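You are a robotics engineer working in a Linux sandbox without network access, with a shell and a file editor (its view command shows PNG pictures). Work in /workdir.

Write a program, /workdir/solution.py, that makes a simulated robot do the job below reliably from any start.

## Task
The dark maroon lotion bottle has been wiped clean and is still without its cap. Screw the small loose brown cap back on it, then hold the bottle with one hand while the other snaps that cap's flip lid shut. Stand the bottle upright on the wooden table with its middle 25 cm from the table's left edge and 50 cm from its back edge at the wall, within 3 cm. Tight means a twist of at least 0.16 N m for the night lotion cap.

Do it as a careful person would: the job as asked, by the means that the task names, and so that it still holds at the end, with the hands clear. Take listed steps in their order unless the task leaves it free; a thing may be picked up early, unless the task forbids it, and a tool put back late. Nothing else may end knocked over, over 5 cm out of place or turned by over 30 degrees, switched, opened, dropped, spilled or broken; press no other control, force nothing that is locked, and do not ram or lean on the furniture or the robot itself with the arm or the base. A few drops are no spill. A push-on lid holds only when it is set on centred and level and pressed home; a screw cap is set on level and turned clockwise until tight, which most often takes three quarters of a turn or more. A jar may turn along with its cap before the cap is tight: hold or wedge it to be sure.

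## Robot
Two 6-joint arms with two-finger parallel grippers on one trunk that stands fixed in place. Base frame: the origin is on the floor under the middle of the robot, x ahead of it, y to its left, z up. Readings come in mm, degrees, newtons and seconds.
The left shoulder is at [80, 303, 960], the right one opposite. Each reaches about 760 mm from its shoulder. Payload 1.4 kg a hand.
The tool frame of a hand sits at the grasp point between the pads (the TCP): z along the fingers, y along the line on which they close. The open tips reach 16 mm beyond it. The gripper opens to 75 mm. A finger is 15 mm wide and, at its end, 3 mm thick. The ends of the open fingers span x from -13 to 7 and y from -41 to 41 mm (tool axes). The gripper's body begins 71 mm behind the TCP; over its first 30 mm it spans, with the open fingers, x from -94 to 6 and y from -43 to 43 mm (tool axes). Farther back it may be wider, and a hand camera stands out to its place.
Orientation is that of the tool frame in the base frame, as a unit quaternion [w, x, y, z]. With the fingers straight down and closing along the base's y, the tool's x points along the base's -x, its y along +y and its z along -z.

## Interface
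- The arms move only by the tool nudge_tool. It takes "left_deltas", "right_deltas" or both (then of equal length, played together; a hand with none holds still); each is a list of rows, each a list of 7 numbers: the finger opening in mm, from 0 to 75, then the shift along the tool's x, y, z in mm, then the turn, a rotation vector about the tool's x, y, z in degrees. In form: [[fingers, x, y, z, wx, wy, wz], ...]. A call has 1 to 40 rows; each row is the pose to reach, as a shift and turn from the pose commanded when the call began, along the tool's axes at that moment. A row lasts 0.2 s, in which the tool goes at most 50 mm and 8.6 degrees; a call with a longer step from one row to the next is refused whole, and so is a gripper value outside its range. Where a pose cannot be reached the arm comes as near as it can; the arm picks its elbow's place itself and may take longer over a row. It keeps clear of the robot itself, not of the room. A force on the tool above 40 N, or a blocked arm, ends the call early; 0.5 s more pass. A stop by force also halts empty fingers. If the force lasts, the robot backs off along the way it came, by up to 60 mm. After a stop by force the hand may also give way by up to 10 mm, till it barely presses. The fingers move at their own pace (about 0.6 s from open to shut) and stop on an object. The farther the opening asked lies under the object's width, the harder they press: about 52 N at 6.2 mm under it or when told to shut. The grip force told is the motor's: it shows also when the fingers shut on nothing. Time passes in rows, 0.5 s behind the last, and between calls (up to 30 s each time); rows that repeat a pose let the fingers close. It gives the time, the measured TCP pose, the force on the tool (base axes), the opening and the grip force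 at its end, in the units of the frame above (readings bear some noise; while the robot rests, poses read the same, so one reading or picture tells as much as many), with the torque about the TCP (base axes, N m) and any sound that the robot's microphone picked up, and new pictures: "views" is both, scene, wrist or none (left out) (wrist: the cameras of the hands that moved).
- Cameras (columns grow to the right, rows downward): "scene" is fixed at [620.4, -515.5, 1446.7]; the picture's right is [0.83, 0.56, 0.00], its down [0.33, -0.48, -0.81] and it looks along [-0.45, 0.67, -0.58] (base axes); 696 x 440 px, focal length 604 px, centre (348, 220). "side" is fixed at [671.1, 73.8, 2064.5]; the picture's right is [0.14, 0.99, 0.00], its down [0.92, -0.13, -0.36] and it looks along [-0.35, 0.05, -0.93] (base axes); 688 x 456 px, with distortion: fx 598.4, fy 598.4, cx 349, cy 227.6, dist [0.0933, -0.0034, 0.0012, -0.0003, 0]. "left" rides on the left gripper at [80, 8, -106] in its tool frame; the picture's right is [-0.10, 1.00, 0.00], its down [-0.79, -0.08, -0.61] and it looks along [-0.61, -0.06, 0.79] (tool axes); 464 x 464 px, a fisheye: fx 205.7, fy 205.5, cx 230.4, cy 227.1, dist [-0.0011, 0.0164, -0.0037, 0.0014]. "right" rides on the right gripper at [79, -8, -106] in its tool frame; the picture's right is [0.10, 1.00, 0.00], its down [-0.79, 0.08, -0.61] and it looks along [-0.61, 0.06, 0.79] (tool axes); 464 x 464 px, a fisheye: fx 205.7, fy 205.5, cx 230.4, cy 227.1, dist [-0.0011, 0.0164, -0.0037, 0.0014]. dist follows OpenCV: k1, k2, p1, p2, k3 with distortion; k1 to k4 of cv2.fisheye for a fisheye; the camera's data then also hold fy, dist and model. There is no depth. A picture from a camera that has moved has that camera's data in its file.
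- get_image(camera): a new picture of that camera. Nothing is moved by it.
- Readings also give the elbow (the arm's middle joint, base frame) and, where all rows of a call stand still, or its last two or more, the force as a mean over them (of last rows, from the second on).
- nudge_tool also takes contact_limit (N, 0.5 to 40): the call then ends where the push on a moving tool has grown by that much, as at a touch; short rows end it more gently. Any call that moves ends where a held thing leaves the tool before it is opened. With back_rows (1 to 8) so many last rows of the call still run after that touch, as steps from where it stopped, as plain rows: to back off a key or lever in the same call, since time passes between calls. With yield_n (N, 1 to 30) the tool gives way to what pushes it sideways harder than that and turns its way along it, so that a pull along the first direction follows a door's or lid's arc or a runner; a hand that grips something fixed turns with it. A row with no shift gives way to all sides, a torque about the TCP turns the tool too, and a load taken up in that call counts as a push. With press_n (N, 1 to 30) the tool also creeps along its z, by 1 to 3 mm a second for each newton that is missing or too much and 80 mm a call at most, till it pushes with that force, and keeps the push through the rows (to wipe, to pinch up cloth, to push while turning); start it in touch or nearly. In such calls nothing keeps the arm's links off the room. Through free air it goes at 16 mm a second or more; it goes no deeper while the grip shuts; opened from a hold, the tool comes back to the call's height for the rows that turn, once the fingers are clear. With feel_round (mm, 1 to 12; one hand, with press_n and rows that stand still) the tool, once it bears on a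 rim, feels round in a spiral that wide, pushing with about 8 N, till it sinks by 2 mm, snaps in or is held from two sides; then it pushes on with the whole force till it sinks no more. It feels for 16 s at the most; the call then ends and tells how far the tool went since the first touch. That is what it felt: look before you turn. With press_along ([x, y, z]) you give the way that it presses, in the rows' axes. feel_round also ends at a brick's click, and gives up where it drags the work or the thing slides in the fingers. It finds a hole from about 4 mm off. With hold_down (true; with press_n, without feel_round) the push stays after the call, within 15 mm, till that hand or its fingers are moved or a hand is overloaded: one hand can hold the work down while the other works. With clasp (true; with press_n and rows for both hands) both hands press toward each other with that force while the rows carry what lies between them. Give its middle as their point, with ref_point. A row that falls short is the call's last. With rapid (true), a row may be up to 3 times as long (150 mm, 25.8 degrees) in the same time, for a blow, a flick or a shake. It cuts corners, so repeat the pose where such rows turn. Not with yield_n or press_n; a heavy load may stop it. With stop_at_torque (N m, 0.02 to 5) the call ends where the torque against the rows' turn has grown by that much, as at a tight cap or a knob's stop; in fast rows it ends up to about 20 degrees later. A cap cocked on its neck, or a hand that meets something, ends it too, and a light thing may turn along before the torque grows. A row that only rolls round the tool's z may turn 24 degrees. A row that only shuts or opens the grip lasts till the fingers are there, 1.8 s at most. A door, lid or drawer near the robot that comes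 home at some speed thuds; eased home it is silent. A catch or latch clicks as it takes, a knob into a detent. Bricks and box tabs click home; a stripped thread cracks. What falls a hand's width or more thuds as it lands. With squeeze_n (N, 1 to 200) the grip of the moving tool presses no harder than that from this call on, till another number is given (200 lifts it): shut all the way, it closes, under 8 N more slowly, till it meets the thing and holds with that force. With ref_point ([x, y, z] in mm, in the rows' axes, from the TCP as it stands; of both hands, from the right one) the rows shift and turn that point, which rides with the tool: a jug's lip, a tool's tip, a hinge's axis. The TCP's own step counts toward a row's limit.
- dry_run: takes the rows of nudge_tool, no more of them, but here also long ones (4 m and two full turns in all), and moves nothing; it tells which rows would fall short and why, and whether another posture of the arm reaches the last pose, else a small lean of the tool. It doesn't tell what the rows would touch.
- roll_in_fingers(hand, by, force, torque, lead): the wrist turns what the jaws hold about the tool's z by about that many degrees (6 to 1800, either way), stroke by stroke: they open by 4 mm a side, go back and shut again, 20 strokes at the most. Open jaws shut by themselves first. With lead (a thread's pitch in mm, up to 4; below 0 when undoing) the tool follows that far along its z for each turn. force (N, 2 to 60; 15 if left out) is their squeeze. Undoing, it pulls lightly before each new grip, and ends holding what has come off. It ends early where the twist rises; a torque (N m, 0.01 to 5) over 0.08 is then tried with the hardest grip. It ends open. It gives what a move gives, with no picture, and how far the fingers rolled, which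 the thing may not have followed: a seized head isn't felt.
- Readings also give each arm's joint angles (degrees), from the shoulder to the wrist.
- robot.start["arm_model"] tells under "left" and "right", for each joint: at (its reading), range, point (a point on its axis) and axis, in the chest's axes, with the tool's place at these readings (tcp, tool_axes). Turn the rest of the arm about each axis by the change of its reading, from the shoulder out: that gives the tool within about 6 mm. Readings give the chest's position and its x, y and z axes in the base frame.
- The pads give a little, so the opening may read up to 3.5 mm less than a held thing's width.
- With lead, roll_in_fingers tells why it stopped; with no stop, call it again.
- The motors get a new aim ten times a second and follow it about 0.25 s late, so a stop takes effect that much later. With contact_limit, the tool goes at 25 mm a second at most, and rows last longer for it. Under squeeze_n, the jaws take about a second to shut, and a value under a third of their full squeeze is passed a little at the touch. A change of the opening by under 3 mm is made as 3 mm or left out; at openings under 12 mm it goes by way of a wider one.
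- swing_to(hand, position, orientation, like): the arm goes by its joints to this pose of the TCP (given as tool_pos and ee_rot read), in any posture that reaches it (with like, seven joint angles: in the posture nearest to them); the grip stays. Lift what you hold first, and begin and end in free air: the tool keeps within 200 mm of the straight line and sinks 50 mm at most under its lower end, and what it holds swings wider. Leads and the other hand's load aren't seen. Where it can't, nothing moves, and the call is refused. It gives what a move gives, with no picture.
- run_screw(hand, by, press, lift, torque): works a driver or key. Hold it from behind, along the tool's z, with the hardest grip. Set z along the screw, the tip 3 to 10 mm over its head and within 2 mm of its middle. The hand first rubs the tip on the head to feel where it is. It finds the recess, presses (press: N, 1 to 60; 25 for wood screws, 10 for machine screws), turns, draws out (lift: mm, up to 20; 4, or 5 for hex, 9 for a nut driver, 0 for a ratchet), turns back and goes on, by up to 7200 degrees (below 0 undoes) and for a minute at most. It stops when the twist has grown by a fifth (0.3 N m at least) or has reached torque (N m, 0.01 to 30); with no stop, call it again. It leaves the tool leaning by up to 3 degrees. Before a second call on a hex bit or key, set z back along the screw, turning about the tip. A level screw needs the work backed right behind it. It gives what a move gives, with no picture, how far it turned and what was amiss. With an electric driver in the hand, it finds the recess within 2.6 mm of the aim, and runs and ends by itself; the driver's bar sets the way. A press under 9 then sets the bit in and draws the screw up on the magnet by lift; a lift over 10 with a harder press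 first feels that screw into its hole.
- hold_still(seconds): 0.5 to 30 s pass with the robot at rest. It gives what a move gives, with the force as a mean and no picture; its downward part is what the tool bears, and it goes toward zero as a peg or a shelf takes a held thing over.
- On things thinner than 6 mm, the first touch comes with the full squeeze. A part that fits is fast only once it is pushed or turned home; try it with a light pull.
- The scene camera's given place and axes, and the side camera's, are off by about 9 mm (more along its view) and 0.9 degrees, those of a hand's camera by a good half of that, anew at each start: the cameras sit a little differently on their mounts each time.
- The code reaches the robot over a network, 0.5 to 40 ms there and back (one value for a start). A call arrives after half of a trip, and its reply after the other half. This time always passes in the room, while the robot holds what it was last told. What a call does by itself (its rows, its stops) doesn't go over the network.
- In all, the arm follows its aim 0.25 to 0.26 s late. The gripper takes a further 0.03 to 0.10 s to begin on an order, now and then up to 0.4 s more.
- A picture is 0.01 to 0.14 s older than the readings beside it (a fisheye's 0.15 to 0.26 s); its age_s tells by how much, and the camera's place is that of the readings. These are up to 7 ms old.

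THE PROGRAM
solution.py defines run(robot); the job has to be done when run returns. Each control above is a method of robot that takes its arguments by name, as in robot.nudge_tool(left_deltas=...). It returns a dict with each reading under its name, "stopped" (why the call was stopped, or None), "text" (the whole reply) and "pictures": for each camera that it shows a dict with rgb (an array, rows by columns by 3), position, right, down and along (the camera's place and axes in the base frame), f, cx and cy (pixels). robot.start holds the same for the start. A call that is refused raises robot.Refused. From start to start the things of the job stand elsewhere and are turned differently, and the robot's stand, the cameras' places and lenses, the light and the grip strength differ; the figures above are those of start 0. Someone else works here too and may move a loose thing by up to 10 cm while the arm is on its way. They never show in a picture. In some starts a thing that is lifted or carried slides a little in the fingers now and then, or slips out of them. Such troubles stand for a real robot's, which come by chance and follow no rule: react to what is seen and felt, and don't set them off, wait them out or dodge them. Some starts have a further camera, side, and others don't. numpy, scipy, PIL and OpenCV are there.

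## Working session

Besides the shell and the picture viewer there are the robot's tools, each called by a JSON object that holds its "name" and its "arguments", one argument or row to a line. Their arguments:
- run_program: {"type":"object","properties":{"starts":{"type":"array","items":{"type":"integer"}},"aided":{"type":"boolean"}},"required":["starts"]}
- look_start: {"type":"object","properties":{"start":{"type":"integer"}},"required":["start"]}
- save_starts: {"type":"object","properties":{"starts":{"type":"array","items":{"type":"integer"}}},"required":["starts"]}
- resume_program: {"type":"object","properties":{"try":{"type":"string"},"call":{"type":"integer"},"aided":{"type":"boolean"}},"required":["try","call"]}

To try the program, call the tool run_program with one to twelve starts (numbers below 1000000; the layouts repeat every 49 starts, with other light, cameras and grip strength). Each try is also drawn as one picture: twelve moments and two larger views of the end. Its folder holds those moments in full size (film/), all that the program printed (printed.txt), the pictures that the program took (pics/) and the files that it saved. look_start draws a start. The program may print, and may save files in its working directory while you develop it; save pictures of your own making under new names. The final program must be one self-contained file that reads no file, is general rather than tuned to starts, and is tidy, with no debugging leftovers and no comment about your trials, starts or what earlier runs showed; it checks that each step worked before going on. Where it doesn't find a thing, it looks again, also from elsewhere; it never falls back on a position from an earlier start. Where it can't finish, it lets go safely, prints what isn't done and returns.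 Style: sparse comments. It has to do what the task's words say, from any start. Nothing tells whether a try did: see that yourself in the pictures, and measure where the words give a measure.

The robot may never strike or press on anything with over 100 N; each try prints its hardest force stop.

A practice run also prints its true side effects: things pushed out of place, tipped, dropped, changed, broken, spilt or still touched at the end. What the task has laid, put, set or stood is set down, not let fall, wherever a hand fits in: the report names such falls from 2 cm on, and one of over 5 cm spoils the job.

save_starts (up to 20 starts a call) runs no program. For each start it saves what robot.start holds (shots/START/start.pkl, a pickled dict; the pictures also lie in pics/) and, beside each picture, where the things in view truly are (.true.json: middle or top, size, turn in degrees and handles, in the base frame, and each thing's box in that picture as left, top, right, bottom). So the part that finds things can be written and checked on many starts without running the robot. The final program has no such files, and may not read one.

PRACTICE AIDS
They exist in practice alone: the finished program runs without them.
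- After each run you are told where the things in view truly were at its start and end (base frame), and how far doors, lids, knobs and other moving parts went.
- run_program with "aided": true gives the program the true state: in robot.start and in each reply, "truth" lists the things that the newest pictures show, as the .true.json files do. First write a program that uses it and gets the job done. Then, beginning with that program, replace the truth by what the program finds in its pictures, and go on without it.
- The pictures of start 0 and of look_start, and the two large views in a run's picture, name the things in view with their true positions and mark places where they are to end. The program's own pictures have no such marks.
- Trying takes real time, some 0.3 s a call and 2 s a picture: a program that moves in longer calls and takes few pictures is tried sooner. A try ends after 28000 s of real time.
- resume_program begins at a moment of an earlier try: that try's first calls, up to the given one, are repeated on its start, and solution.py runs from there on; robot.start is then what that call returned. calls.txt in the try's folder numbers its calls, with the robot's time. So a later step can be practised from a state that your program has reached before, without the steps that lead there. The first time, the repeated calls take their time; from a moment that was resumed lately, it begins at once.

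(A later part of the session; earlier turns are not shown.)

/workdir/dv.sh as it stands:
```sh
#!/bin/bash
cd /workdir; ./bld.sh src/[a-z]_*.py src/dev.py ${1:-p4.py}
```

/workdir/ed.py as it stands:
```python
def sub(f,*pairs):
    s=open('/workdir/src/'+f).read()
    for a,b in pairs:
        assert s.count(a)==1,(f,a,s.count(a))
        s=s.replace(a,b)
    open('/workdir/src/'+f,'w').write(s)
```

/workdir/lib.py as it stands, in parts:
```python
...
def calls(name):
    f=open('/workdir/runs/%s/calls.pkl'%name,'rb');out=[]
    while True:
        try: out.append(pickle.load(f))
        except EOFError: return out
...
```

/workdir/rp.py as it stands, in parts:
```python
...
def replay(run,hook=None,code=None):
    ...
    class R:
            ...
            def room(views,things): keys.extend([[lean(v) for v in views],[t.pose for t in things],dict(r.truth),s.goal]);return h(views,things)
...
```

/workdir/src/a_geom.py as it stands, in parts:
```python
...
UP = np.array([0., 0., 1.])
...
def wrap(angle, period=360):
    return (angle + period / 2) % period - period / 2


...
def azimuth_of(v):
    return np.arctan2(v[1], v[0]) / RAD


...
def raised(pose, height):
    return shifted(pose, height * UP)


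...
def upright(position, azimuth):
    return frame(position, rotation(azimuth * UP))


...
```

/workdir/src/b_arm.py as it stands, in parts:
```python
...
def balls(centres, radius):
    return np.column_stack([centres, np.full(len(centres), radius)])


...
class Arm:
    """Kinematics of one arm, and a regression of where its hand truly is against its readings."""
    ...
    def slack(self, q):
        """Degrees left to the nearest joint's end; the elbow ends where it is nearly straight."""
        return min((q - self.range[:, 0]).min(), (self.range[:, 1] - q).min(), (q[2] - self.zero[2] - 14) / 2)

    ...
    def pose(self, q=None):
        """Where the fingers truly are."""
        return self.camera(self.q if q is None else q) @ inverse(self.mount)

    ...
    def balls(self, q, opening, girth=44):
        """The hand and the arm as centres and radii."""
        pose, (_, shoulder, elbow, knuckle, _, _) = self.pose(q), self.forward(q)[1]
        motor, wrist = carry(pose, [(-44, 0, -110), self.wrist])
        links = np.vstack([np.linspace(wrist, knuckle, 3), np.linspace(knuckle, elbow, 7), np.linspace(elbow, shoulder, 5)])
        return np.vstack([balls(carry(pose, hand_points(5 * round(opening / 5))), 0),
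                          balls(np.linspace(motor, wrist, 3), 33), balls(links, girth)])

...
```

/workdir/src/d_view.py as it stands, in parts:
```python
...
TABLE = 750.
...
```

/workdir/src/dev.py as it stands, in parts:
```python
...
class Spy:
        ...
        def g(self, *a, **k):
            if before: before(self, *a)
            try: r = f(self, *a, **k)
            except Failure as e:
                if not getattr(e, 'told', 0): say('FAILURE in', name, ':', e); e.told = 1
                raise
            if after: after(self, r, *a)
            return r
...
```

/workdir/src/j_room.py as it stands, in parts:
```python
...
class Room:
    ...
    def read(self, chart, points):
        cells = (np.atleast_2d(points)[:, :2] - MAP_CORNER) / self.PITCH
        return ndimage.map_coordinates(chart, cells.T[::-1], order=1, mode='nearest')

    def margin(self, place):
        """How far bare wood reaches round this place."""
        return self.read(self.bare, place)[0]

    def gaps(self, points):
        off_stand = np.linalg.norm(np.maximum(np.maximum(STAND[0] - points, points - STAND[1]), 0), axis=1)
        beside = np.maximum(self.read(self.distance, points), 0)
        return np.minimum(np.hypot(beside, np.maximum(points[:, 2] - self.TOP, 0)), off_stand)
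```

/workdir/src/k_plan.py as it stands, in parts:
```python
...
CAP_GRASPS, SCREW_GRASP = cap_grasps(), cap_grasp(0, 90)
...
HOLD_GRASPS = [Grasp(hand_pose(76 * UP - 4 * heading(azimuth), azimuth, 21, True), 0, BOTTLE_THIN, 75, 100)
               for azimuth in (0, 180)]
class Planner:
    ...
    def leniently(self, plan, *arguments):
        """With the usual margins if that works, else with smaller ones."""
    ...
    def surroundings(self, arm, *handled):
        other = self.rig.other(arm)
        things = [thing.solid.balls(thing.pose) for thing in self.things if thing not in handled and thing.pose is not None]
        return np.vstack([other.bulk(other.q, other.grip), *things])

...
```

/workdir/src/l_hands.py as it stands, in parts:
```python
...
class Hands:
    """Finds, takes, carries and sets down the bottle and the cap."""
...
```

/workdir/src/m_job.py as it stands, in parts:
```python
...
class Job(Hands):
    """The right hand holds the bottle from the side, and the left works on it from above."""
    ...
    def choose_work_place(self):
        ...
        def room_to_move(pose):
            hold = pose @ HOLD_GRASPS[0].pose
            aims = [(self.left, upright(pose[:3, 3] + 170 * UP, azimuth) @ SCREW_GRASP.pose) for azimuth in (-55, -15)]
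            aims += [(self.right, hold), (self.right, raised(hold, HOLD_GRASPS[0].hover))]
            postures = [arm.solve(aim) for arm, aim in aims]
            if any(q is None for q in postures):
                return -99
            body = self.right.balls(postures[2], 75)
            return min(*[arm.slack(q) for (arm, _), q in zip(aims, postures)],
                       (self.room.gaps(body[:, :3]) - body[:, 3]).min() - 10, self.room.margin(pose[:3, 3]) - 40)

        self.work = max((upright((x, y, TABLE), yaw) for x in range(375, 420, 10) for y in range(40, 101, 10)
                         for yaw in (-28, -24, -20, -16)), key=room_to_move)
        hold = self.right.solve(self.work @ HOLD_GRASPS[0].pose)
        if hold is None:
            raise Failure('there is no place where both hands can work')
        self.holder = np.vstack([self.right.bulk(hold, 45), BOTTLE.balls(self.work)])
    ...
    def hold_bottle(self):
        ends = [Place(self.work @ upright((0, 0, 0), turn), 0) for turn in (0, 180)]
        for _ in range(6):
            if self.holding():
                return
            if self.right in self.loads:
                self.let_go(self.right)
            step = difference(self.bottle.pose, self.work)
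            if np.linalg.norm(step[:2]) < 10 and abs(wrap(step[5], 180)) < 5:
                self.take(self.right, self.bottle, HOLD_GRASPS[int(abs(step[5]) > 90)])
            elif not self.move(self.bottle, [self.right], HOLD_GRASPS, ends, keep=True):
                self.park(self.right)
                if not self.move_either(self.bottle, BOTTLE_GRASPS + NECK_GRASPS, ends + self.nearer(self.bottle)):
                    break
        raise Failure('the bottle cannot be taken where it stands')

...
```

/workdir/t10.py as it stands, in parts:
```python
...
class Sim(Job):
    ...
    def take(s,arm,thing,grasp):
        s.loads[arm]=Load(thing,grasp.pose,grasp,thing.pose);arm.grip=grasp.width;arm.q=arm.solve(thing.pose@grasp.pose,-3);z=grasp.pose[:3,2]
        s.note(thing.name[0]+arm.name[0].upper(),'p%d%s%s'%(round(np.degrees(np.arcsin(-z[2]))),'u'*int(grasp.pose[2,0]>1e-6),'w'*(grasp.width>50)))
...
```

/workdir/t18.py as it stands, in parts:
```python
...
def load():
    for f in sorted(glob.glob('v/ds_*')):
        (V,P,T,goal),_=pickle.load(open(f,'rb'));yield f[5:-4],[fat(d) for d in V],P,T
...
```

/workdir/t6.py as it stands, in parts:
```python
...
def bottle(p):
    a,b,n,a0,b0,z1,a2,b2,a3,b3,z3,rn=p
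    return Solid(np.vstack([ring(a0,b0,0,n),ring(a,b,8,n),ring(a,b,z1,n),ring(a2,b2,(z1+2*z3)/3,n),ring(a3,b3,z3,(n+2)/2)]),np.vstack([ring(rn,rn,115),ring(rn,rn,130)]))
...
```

```bash
cd /workdir && export OMP_NUM_THREADS=1 OPENBLAS_NUM_THREADS=1 && cat > t26.py <<'E'
import rp,sys,numpy as np
np.set_printoptions(precision=1,suppress=True,linewidth=200)
def hook(m,r):
    f=m.Arm.solve
    ch=m.Job.choose_work_place
    def cw(s):
        ch(s);R=s.right
        hold=s.work@m.HOLD_GRASPS[0].pose
        print('range',R.range.T,'zero',R.zero, 'base',R.base)
        for h in (0,40,100):
            q=R.solve(m.raised(hold,h),-30);print('plan',h,q,R.slack(q))
        for az in (-55,-15):
            q=s.left.solve(m.upright(s.work[:3,3]+170*m.UP,az)@m.SCREW_GRASP.pose,-30);print('left',az,q,s.left.slack(q))
    m.Job.choose_work_place=cw
    def solve(s,t,margin=1):
        q=f(s,t,margin)
        if q is None and margin==-3:
            q2=f(s,t,-90);print(r.n,'NO',s.name,t[:3,3],m.azimuth_of(t[:3,2]),q2,None if q2 is None else s.slack(q2))
        return q
    m.Arm.solve=solve
    rc=m.Hands.recheck
    def recheck(s,arm,th):
        v=rc(s,arm,th)
        if arm is s.right: print(r.n,'q',arm.q,arm.slack(arm.q),arm.pose()[:3,3],m.azimuth_of(arm.pose()[:3,2]),'read',arm.read[:3,3],m.azimuth_of(arm.read[:3,2]))
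        return v
    m.Hands.recheck=recheck
rp.replay(sys.argv[1],hook)
E
python3 t26.py 025_start114
```

```text
range [[-148.  -88.    2.  -88.    2. -118.]
 [ 173.  118.  175.   88.  178.  118.]] zero [ -0.   90.   13.8 -13.8  90.    0. ] base [  60.1 -299.9  960.1]
plan 0 [ 69.6  79.7  45.4  63.9 157.3 -79.8] 8.841493042946723
plan 40 [ 69.6  74.3  47.   67.7 157.3 -79.8] 9.630274464503799
plan 100 [ 69.6  68.6  44.5  75.8 157.3 -79.8] 8.37868677383534
left -55 [ 33.3  38.4  63.2  79.7  91.2 -27.4] 8.252151298412741
left -15 [29.2 39.2 61.9 80.4 91.   8.6] 7.648038052001198
88 q [ 69.6  76.1  31.6  87.1 156.7 -74.7] 0.8647493718617625 [390.2 101.6 913.9] -26.373871319096004 read [390.1 101.1 912.1] -26.668876702362084
91 q [ 69.6  77.2  39.7  75.5 156.9 -76.2] 5.966796141141664 [390.5 101.6 868.1] -25.327182836768962 read [390.4 101.2 865.8] -25.591576619738575
94 q [ 69.7  85.3  32.9  76.1 156.8 -73.9] 2.554977950828402 [390.1 101.4 826.8] -26.004253059715175 read [389.5 101.4 824.5] -26.371500810917023
103 q [ 69.7  72.7  36.8  84.8 156.9 -74.4] 3.200000000000003 [388.9  97.8 920.8] -26.102770638078127 read [388.1  97.8 919.1] -26.38701981392868
106 q [ 69.5  72.1  36.   85.4 156.9 -75. ] 2.5999999999999943 [389.7  98.9 929.1] -25.838523233092747 read [390.   98.  927.4] -26.25341322552079
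109 q [ 69.8  78.5  37.1  78.6 156.9 -73.7] 4.6832882997609175 [389.5  99.6 868.7] -26.03061049835535 read [388.3 100.1 866.6] -26.23093035136306
112 q [ 69.9  85.3  34.1  76.9 156.8 -72.3] 3.1667961411416634 [387.6  96.1 822.4] -26.754646192345884 read [385.4  97.3 820.1] -27.00495015266235
112 NO right [386.5 100.8 839.9] -27.474316320429853 [ 70.   89.9  20.4  87.8 156.1 -69.9] -3.682176991495652
112 NO right [386.2 102.3 845.7] -27.714143955614787 None None
112 NO right [386.2 102.3 841. ] -27.71414395561483 None None
112 NO right [386.2 102.3 836.4] -27.71414395561483 None None
112 NO right [386.2 102.3 831.7] -27.71414395561483 None None
Trouble: the right hand cannot reach its aim
114 NO right [386.9  99.2 927. ] -27.23445930584404 [ 69.8  78.6  23.6  95.1 156.4 -70.8] -7.08309859383138
Trouble: the right hand cannot reach its aim
114 NO right [386.9  99.2 927. ] -27.23445930584404 [ 69.8  78.6  23.6  95.1 156.4 -70.8] -7.08309859383138
Trouble: the right hand cannot reach its aim
114 NO right [386.9  99.2 927. ] -27.23445930584404 [ 69.8  78.6  23.6  95.1 156.4 -70.8] -7.08309859383138
Trouble: the right hand cannot reach its aim
114 NO right [386.9  99.2 927. ] -27.23445930584404 [ 69.8  78.6  23.6  95.1 156.4 -70.8] -7.08309859383138
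Trouble: the right hand cannot reach its aim
114 NO right [386.9  99.2 927. ] -27.23445930584404 [ 69.8  78.6  23.6  95.1 156.4 -70.8] -7.08309859383138
Trouble: the right hand cannot reach its aim
Not done: screwing the cap on; snapping the lid shut; standing the bottle in its place
```

```bash
cd /workdir && export OMP_NUM_THREADS=1 OPENBLAS_NUM_THREADS=1 && for d in runs/02[45]*; do echo $d $(grep -h "work (" $d/log.txt | cut -d' ' -f3-) $(awk '/take right bottle.*p21u/{f=1} /vs plan/{if(f){print $0; f=0}}' $d/log.txt | sed 's/.*vs plan//'); done; cat t25.py; python3 t25.py 025_start114 right 84 113 1
```

```text
runs/024_start106 work (405.0 100.0 750.0 y-20 t0.0) [ 0.6 -0.5 1.9 -1.2 -0.7 1. ]
runs/024_start107 work (395.0 90.0 750.0 y-24 t0.0) [-1. 0.5 -0.7 0.4 1. 0.3]
runs/024_start108 work (395.0 100.0 750.0 y-20 t0.0) [-1.2 -0.3 0.6 -0.8 -0.9 -0.2]
runs/024_start109 work (395.0 100.0 750.0 y-20 t0.0) [ 0.5 0.8 1.4 -0.4 1.2 0.3]
runs/024_start110 work (385.0 90.0 750.0 y-24 t0.0) [ 0.8 -0.1 -0.7 -1.4 -1. 1.3]
runs/024_start112 work (395.0 100.0 750.0 y-20 t0.0) [ 0. -0.4 -0.8 0.9 -0.8 0.9]
runs/024_start113 work (405.0 100.0 750.0 y-20 t0.0) [ 0. 0.2 0.8 -0.7 -2. 1.3]
runs/024_start132 work (395.0 90.0 750.0 y-24 t0.0) [ 0.1 0.5 1.9 0.3 1.1 -4. ]
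runs/025_start114 work (395.0 100.0 750.0 y-24 t0.0) [-0.8 -0.5 -6.7 0.8 -0.8 0.6]
runs/025_start115 work (395.0 100.0 750.0 y-20 t0.0) [-0.3 0.6 -0.5 -0.3 0.6 -0.1]
runs/025_start116 work (395.0 100.0 750.0 y-20 t0.0) [ 1.9 0.3 -0.8 -0.2 0.8 0.3]
runs/025_start117 work (395.0 100.0 750.0 y-20 t0.0) [-0.8 0.6 -1.3 0.5 0.8 1. ]
runs/025_start118 work (395.0 90.0 750.0 y-20 t0.0) [ 0.9 -0.1 -2.6 -0.5 1. -0.3]
runs/025_start119 work (395.0 90.0 750.0 y-24 t0.0) [ 1.5 0.3 6.6 -1.2 -1.1 0.7] [-0.5 0.3 2.2 -1.3 -1. 0.6]
runs/025_start120 work (395.0 100.0 750.0 y-20 t0.0) [-0.1 0. 1.2 0.3 0.3 -1.2]
runs/025_start121 work (395.0 100.0 750.0 y-20 t0.0) [ 0. -0.3 -1.6 -1.4 -1.1 0.5]
runs/025_start132 work (395.0 90.0 750.0 y-24 t0.0) [ 1.8 0.3 -3.3 -0.1 0.6 -2.1]
runs/025_start99 work (395.0 100.0 750.0 y-20 t0.0) [ 0.1 0.2 -2.7 -0.6 0.6 0.4]
from lib import *
t=Tape(sys.argv[1]);g=Rig(t);A=g.arms[sys.argv[2]];cmd=A.command;a,b,k=map(int,sys.argv[3:6]);c=0
for i,(n,kw,r) in enumerate(t.C[1:b],1):
    if 'left_tool_pos' in r: g.take(r)
    if n=='swing_to' and kw['hand']==A.name: w,x,y,z=kw['orientation'];cmd=frame(kw['position'],Rotation.from_quat([x,y,z,w]).as_matrix())
    if n=='nudge_tool' and A.name+'_deltas' in kw:
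        row=kw[A.name+'_deltas'][-1];cmd=cmd@frame(row[1:4],rotation(row[4:]));c+=1
        txt=[l for l in r['text'].split('\n') if l.strip() and not l.startswith(('left_','right_','chest','t:')) and 'allow a turn' not in l]
        if r['stopped']: cmd=A.read
        if i>=a and (c%k==0 or txt): print(i,cmd[:3,3].round(),difference(A.read,cmd),'dq',A.q-A.joints(cmd),A.force.round(),txt)
85 [389. 104. 916.] [1.2 0.1 3.9 0.7 0.2 0. ] dq [-0.1 -1.5  1.7 -1.5 -0.4 -0.8] [1. 1. 0.] []
89 [390. 100. 856.] [-0.   0.9  9.4  1.3  0.1  0.1] dq [ 0.  -2.   1.4 -0.8 -0.4 -0.3] [-1.  1.  2.] []
92 [389. 101. 819.] [ 0.8 -0.2  5.   0.3 -0.3  0.5] dq [-0.1 -3.   4.9 -3.3  0.2 -1. ] [ -2. -12.   4.] []
95 [390. 101. 824.] [-0.6 -1.8 -5.4 -0.5  0.1  0.1] dq [-0.  -0.   1.4 -1.1  0.1 -0.2] [ 1.  3. -2.] []
96 [390. 101. 824.] [-0.9 -3.  -6.5 -0.6  0.4 -0. ] dq [-0.  -0.1  1.8 -1.1 -0.2 -0.1] [ 0.  1. -0.] []
99 [389.  98. 818.] [-0.3 -0.5 -0.3  0.1 -0.4  0.1] dq [ 0.  -0.6  1.6 -1.3  0.3 -0.1] [ 1.  7. -1.] []
100 [389.  98. 818.] [-0.7 -0.5 -0.  -0.  -0.3  0.2] dq [ 0.1 -0.6  1.5 -1.   0.4 -0. ] [ 0. -0.  0.] []
101 [388.  98. 926.] [-0.3 -0.5 -7.5 -0.8  0.2  0.1] dq [ 0.   0.6  0.7 -0.6  0.1 -0.1] [ 0. -1. -1.] []
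104 [391.  98. 933.] [-0.6 -0.2 -6.5 -0.7 -0.1  0.1] dq [ 0.1  0.7  0.4 -0.2  0.3  0.2] [-1. -8. -0.] []
107 [386. 100. 860.] [ 2.4  0.2  6.8 -0.  -0.4  0.2] dq [-0.2 -1.2  1.1 -0.9  0.5 -0.9] [-1. -8.  2.] []
110 [384.  99. 820.] [ 1.4 -2.   0.3 -0.1 -0.4  0.1] dq [-0.2 -1.5  3.2 -2.2  0.5 -0.5] [-1. -4.  2.] []
```

```bash
cd /workdir && export OMP_NUM_THREADS=1 OPENBLAS_NUM_THREADS=1 && cat > t27.py <<'E'
import rp,sys,numpy as np
np.set_printoptions(precision=1,suppress=True,linewidth=200)
class Stop(BaseException):pass
def hook(m,r):
    def cw(s):
        R,L=s.right,s.left
        for x in (385,395,405,415):
          for y in (70,85,100,115):
            row=[]
            for yaw in (-28,-24,-20,-16,-12,-8):
                pose=m.upright((x,y,750),yaw);hold=pose@m.HOLD_GRASPS[0].pose
                qs=[R.solve(m.raised(hold,h),-90) for h in (0,100)]
                if any(q is None for q in qs): row.append('   --    ');continue
                b=R.balls(qs[0],75)
                row.append('%4.0f/%4.0f'%(min(R.slack(q) for q in qs),(s.room.gaps(b[:,:3])-b[:,3]).min()))
            ls=[L.solve(m.upright(np.array([x,y,920.]),az)@m.SCREW_GRASP.pose,-90) for az in (-55,-15)]
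            print(x,y,'L %.1f'%min(L.slack(q) for q in ls),'wood %.0f'%s.room.margin(np.array([x,y,750.])),*row)
        raise Stop()
    m.Job.choose_work_place=cw
for run in sys.argv[1:]:
    try: rp.replay(run,hook)
    except Stop: pass
E
python3 t27.py 025_start114 025_start119
```

```text
385 70 L 6.2 wood 157    7/  21   19/  16   20/  12   16/   8    5/   3   -5/  -2
385 85 L 7.8 wood 157   -1/  21   14/  16   20/  12   17/   8    7/   3   -3/  -1
385 100 L 9.2 wood 157    --        8/  16   17/  12   19/   8    8/   4   -2/  -1
385 115 L 10.4 wood 157    --       -1/  16   12/  12   19/   8   10/   4   -1/  -0
395 70 L 4.3 wood 167    9/  31   19/  26   20/  22   12/  17    2/  11   -7/   7
395 85 L 6.1 wood 167    1/  31   14/  26   20/  22   14/  17    4/  12   -6/   7
395 100 L 7.6 wood 167    --        8/  26   17/  22   16/  18    5/  13   -5/   8
395 115 L 9.0 wood 167    --       -1/  26   12/  22   18/  18    7/  13   -3/   8
405 70 L 2.1 wood 177   11/  41   19/  36   20/  32    9/  26   -1/  20  -10/  15
405 85 L 4.1 wood 177    3/  41   14/  36   20/  32   11/  26    1/  21   -8/  16
405 100 L 5.9 wood 177    --        8/  36   17/  32   13/  27    2/  21   -7/  17
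405 115 L 7.3 wood 177    --       -2/  36   12/  32   15/  27    4/  22   -6/  17
415 70 L -0.7 wood 187   11/  51   18/  46   17/  41    6/  34   -3/  29  -12/  24
415 85 L 1.8 wood 187    4/  51   14/  46   19/  42    8/  35   -2/  29  -11/  25
415 100 L 3.8 wood 187    --        8/  46   17/  42   10/  36   -0/  30   -9/  26
415 115 L 5.4 wood 187    --       -2/  46   12/  42   12/  36    1/  31   -8/  26
385 70 L 12.4 wood 197    9/  21   19/  16   21/  12   17/   8    6/   5   -3/   3
385 85 L 14.0 wood 197    1/  21   14/  16   21/  12   19/   8    8/   5   -2/   3
385 100 L 15.3 wood 197    --        9/  16   17/  12   20/   8    9/   5   -0/   3
385 115 L 16.3 wood 197    --       -0/  16   12/  12   19/   8   11/   5    1/   3
395 70 L 10.9 wood 207   11/  31   19/  26   21/  22   14/  18    3/  15   -6/  11
395 85 L 12.5 wood 207    3/  31   14/  26   21/  22   15/  18    5/  15   -4/  12
395 100 L 13.9 wood 207    --        9/  26   17/  22   17/  18    7/  15   -3/  13
395 115 L 15.0 wood 207    --       -1/  26   12/  22   19/  18    8/  15   -2/  13
405 70 L 9.1 wood 217   11/  41   19/  36   21/  32   11/  28    1/  25   -8/  20
405 85 L 10.8 wood 217    5/  41   14/  36   21/  32   13/  28    2/  25   -7/  21
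405 100 L 12.3 wood 217    --        9/  36   17/  32   14/  28    4/  25   -5/  22
405 115 L 13.6 wood 217    --       -1/  36   12/  32   16/  28    6/  25   -4/  22
415 70 L 6.8 wood 227   11/  51   19/  46   19/  42    8/  38   -2/  34  -10/  29
415 85 L 8.9 wood 227    4/  51   14/  46   21/  42   10/  38   -0/  34   -9/  30
415 100 L 10.5 wood 227    --        8/  46   17/  42   11/  38    1/  35   -7/  31
415 115 L 11.9 wood 226    --       -1/  46   12/  42   13/  38    3/  35   -6/  31
```

```bash
cd /workdir && export OMP_NUM_THREADS=1 OPENBLAS_NUM_THREADS=1 && grep -l "has moved\|no longer" runs/*/log.txt; ls runs/025_start114; cat runs/025_start114/printed.txt | head; cat > t28.py <<'E'
import pickle,glob,numpy as np,sys
for d in sorted(glob.glob('runs/02[2-9]*')+glob.glob('runs/0[3-9]*')):
    try:f=open(d+'/calls.pkl','rb')
    except: continue
    last={};n=0;grips={}
    while True:
        try:c=pickle.load(f)
        except EOFError:break
        r=c[2]
        for h in ('left','right'):
            if h+'_tool_pos' in r: grips[h]=(np.array(r[h+'_tool_pos']),r[h+'_grip_width'])
        for t in r.get('truth') or []:
            if 'centre' not in t: continue
            p=np.array(t['centre'])
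            if t['name'] in last and np.linalg.norm(p-last[t['name']][0])>12 and not last[t['name']][1] and not any(g[1]<58 and np.linalg.norm(g[0]-p)<200 for g in grips.values()): print(d,n,t['name'],last[t['name']][0],p)
            last[t['name']]=p,any(g[1]<58 and np.linalg.norm(g[0]-p)<200 for g in grips.values())
        n+=1
E
python3 t28.py
```

```text
runs/021_start103/log.txt
runs/021_start106/log.txt
runs/021_start108/log.txt
runs/022_start106/log.txt
runs/022_start132/log.txt
calls.pkl
calls.txt
film
film.png
log.txt
pics
printed.txt
solution.py
Trouble: the right hand cannot reach its aim
Trouble: the right hand cannot reach its aim
Trouble: the right hand cannot reach its aim
Trouble: the right hand cannot reach its aim
Trouble: the right hand cannot reach its aim
Trouble: the right hand cannot reach its aim
Not done: screwing the cap on; snapping the lid shut; standing the bottle in its place
```

```bash
cd /workdir && export OMP_NUM_THREADS=1 OPENBLAS_NUM_THREADS=1 && cp -r src bak/src_025 && cat ed.py && python3 - <<'E'
from ed import sub
sub('m_job.py',('''            hold = pose @ HOLD_GRASPS[0].pose
            aims = [(self.left, upright(pose[:3, 3] + 170 * UP, azimuth) @ SCREW_GRASP.pose) for azimuth in (-55, -15)]
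            aims += [(self.right, hold), (self.right, raised(hold, HOLD_GRASPS[0].hover))]
            postures = [arm.solve(aim) for arm, aim in aims]
            if any(q is None for q in postures):
                return -99
            body = self.right.balls(postures[2], 75)
            return min(*[arm.slack(q) for (arm, _), q in zip(aims, postures)],
                       (self.room.gaps(body[:, :3]) - body[:, 3]).min() - 10, self.room.margin(pose[:3, 3]) - 40)

        self.work = max((upright((x, y, TABLE), yaw) for x in range(375, 420, 10) for y in range(40, 101, 10)
                         for yaw in (-28, -24, -20, -16)), key=room_to_move)
''','''            aims = [(self.left, upright(pose[:3, 3] + 170 * UP, azimuth) @ SCREW_GRASP.pose) for azimuth in (-55, -15)]
            aims += [(self.right, pose @ upright(height * UP, turn) @ HOLD_GRASPS[0].pose)
                     for height in (HOLD_GRASPS[0].hover, 0) for turn in (-3, 3)]
            postures = [arm.solve(aim) for arm, aim in aims]
            if any(q is None for q in postures):
                return -np.inf
            body = self.right.balls(postures[-1], 75)
            margins = [arm.slack(q) for (arm, _), q in zip(aims, postures)]
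            margins += [(self.room.gaps(body[:, :3]) - body[:, 3]).min() - 10, self.room.margin(pose[:3, 3]) - 40]
            return -np.exp(-np.array(margins) / 4).sum()

        self.work = max((upright((x, y, TABLE), yaw) for x in range(375, 420, 10) for y in range(40, 101, 10)
                         for yaw in range(-24, -15, 2)), key=room_to_move)
'''),('''            if np.linalg.norm(step[:2]) < 10 and abs(wrap(step[5], 180)) < 5:
                self.take(self.right, self.bottle, HOLD_GRASPS[int(abs(step[5]) > 90)])
''','''            grasp, others = HOLD_GRASPS[int(abs(step[5]) > 90)], self.planner.surroundings(self.right, self.bottle)
            if (np.linalg.norm(step[:2]) < 10 and abs(wrap(step[5], 180)) < 5
                    and self.planner.leniently(self.planner.can_stand, self.right, grasp, self.bottle.pose, others)):
                self.take(self.right, self.bottle, grasp)
'''))
E
./dv.sh; cat t10.py | head -60
```

```text
def sub(f,*pairs):
    s=open('/workdir/src/'+f).read()
    for a,b in pairs:
        assert s.count(a)==1,(f,a,s.count(a))
        s=s.replace(a,b)
    open('/workdir/src/'+f,'w').write(s)
from lib import *
import json
def truth(s):
    T={}
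    for f in glob.glob(f'shots/{s}/pics/*.true.json'):
        for t in json.load(open(f))['things']: T[t['name']]=t
    return T
TS=[truth(s) for s in range(49)]
def rel(T,n):
    tb=T['wooden table'];F=upright(tb['top'],tb['yaw']);return carry(inverse(F),T[n]['centre'])
class FakeRoom(Room):
    def __init__(s,T):
        tb=T.get('wooden table',dict(top=[497,-330,750],yaw=-90));s.F=F=upright(tb['top'],tb['yaw']);grid=table_grid(8);uv=carry(inverse(F),grid)
        top=(uv[...,0]>-630)&(uv[...,1]>-372)&(uv[...,1]<503);tk=np.zeros(top.shape,bool)
        for n,t in T.items():
            if n=='plastic basket':
                l=carry(inverse(upright(t['centre'],t['yaw'])),grid);tk|=(np.abs(l[...,:2])<np.array(t['size'][:2])/2+5).all(-1)
            elif 'bottle' in n and 'night' not in n: tk|=np.linalg.norm(grid[...,:2]-t['centre'][:2],axis=-1)<25
        s.bare=ndimage.distance_transform_edt(top&~tk)*8;s.distance=ndimage.distance_transform_edt(~tk)*8-12 if tk.any() else np.full(tk.shape,500.)
class Sim(Job):
    def note(s,*a): s.notes.append(' '.join(map(str,a)))
    def park(s,arm): arm.q=arm.solve(PARK[arm.name]);arm.grip=75
    def take(s,arm,thing,grasp):
        s.loads[arm]=Load(thing,grasp.pose,grasp,thing.pose);arm.grip=grasp.width;arm.q=arm.solve(thing.pose@grasp.pose,-3);z=grasp.pose[:3,2]
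        s.note(thing.name[0]+arm.name[0].upper(),'p%d%s%s'%(round(np.degrees(np.arcsin(-z[2]))),'u'*int(grasp.pose[2,0]>1e-6),'w'*(grasp.width>50)))
    def bring(s,arm,end):
        thing,held=s.loads[arm][:2];thing.pose=end;arm.q=arm.solve(end@held,-3);s.note('>%d,%d,%d'%(*end[:2,3],thing.yaw))
    def withdraw(s,arm): s.loads.pop(arm,0);s.park(arm)
    def let_go(s,arm): s.loads.pop(arm)
def sim(s,rng=None):
    T=TS[s];j=Sim(Stub(pickle.load(open('shots/0/start.pkl','rb'))));j.notes=[];j.room=FakeRoom(T);j.goal=carry(j.room.F,(-380,3,0))
    j.bottle.pose=true_bottle(T);j.cap.pose=true_cap(T);j.planner=Planner(j.rig,j.room,j.things);j.park(j.left);j.park(j.right)
    if rng:
        for k in range(99):
            th=j.things[rng.integers(2)];p=upright(th.place+rng.uniform(40,100)*heading(rng.uniform(0,360)),th.yaw+rng.uniform(-40,40))
            if j.room.margin(p[:3,3])>25 and j.room.gaps(p[:3,3][None]+60*UP)[0]>40 and all(np.linalg.norm(p[:3,3]-o.place)>70 for o in j.things if o is not th): th.pose=p;break
    j.note('C%d,%d,%d B%d,%d,%d'%(*j.cap.place[:2],j.cap.yaw,*j.bottle.place[:2],j.bottle.yaw))
    t0=time.time()
    try:
        j.choose_work_place()
        if s==0: j.note('W',j.work[:2,3],round(azimuth_of(j.work[:3,0])))
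        j.ready_cap();j.hold_bottle()
        if not j.handy(j.cap.pose): j.note('NOT HANDY')
        if hasattr(j,'carry_to_goal'): j.things.remove(j.cap);j.bottle.solid=CAPPED_BOTTLE;j.carry_to_goal()
    except Failure as e: j.note('FAIL',e)
    return '%d %.0fs '%(s,time.time()-t0)+' '.join(j.notes)
if __name__=='__main__':
    import multiprocessing as mp
    seed=int(sys.argv[1]);S=[int(a) for a in sys.argv[2:]] or range(49)
    def one(s): return sim(s,np.random.default_rng(seed*100+s) if seed else None)
    with mp.Pool(2) as p:
        for l in p.imap(one,S): print(l,flush=True)
```

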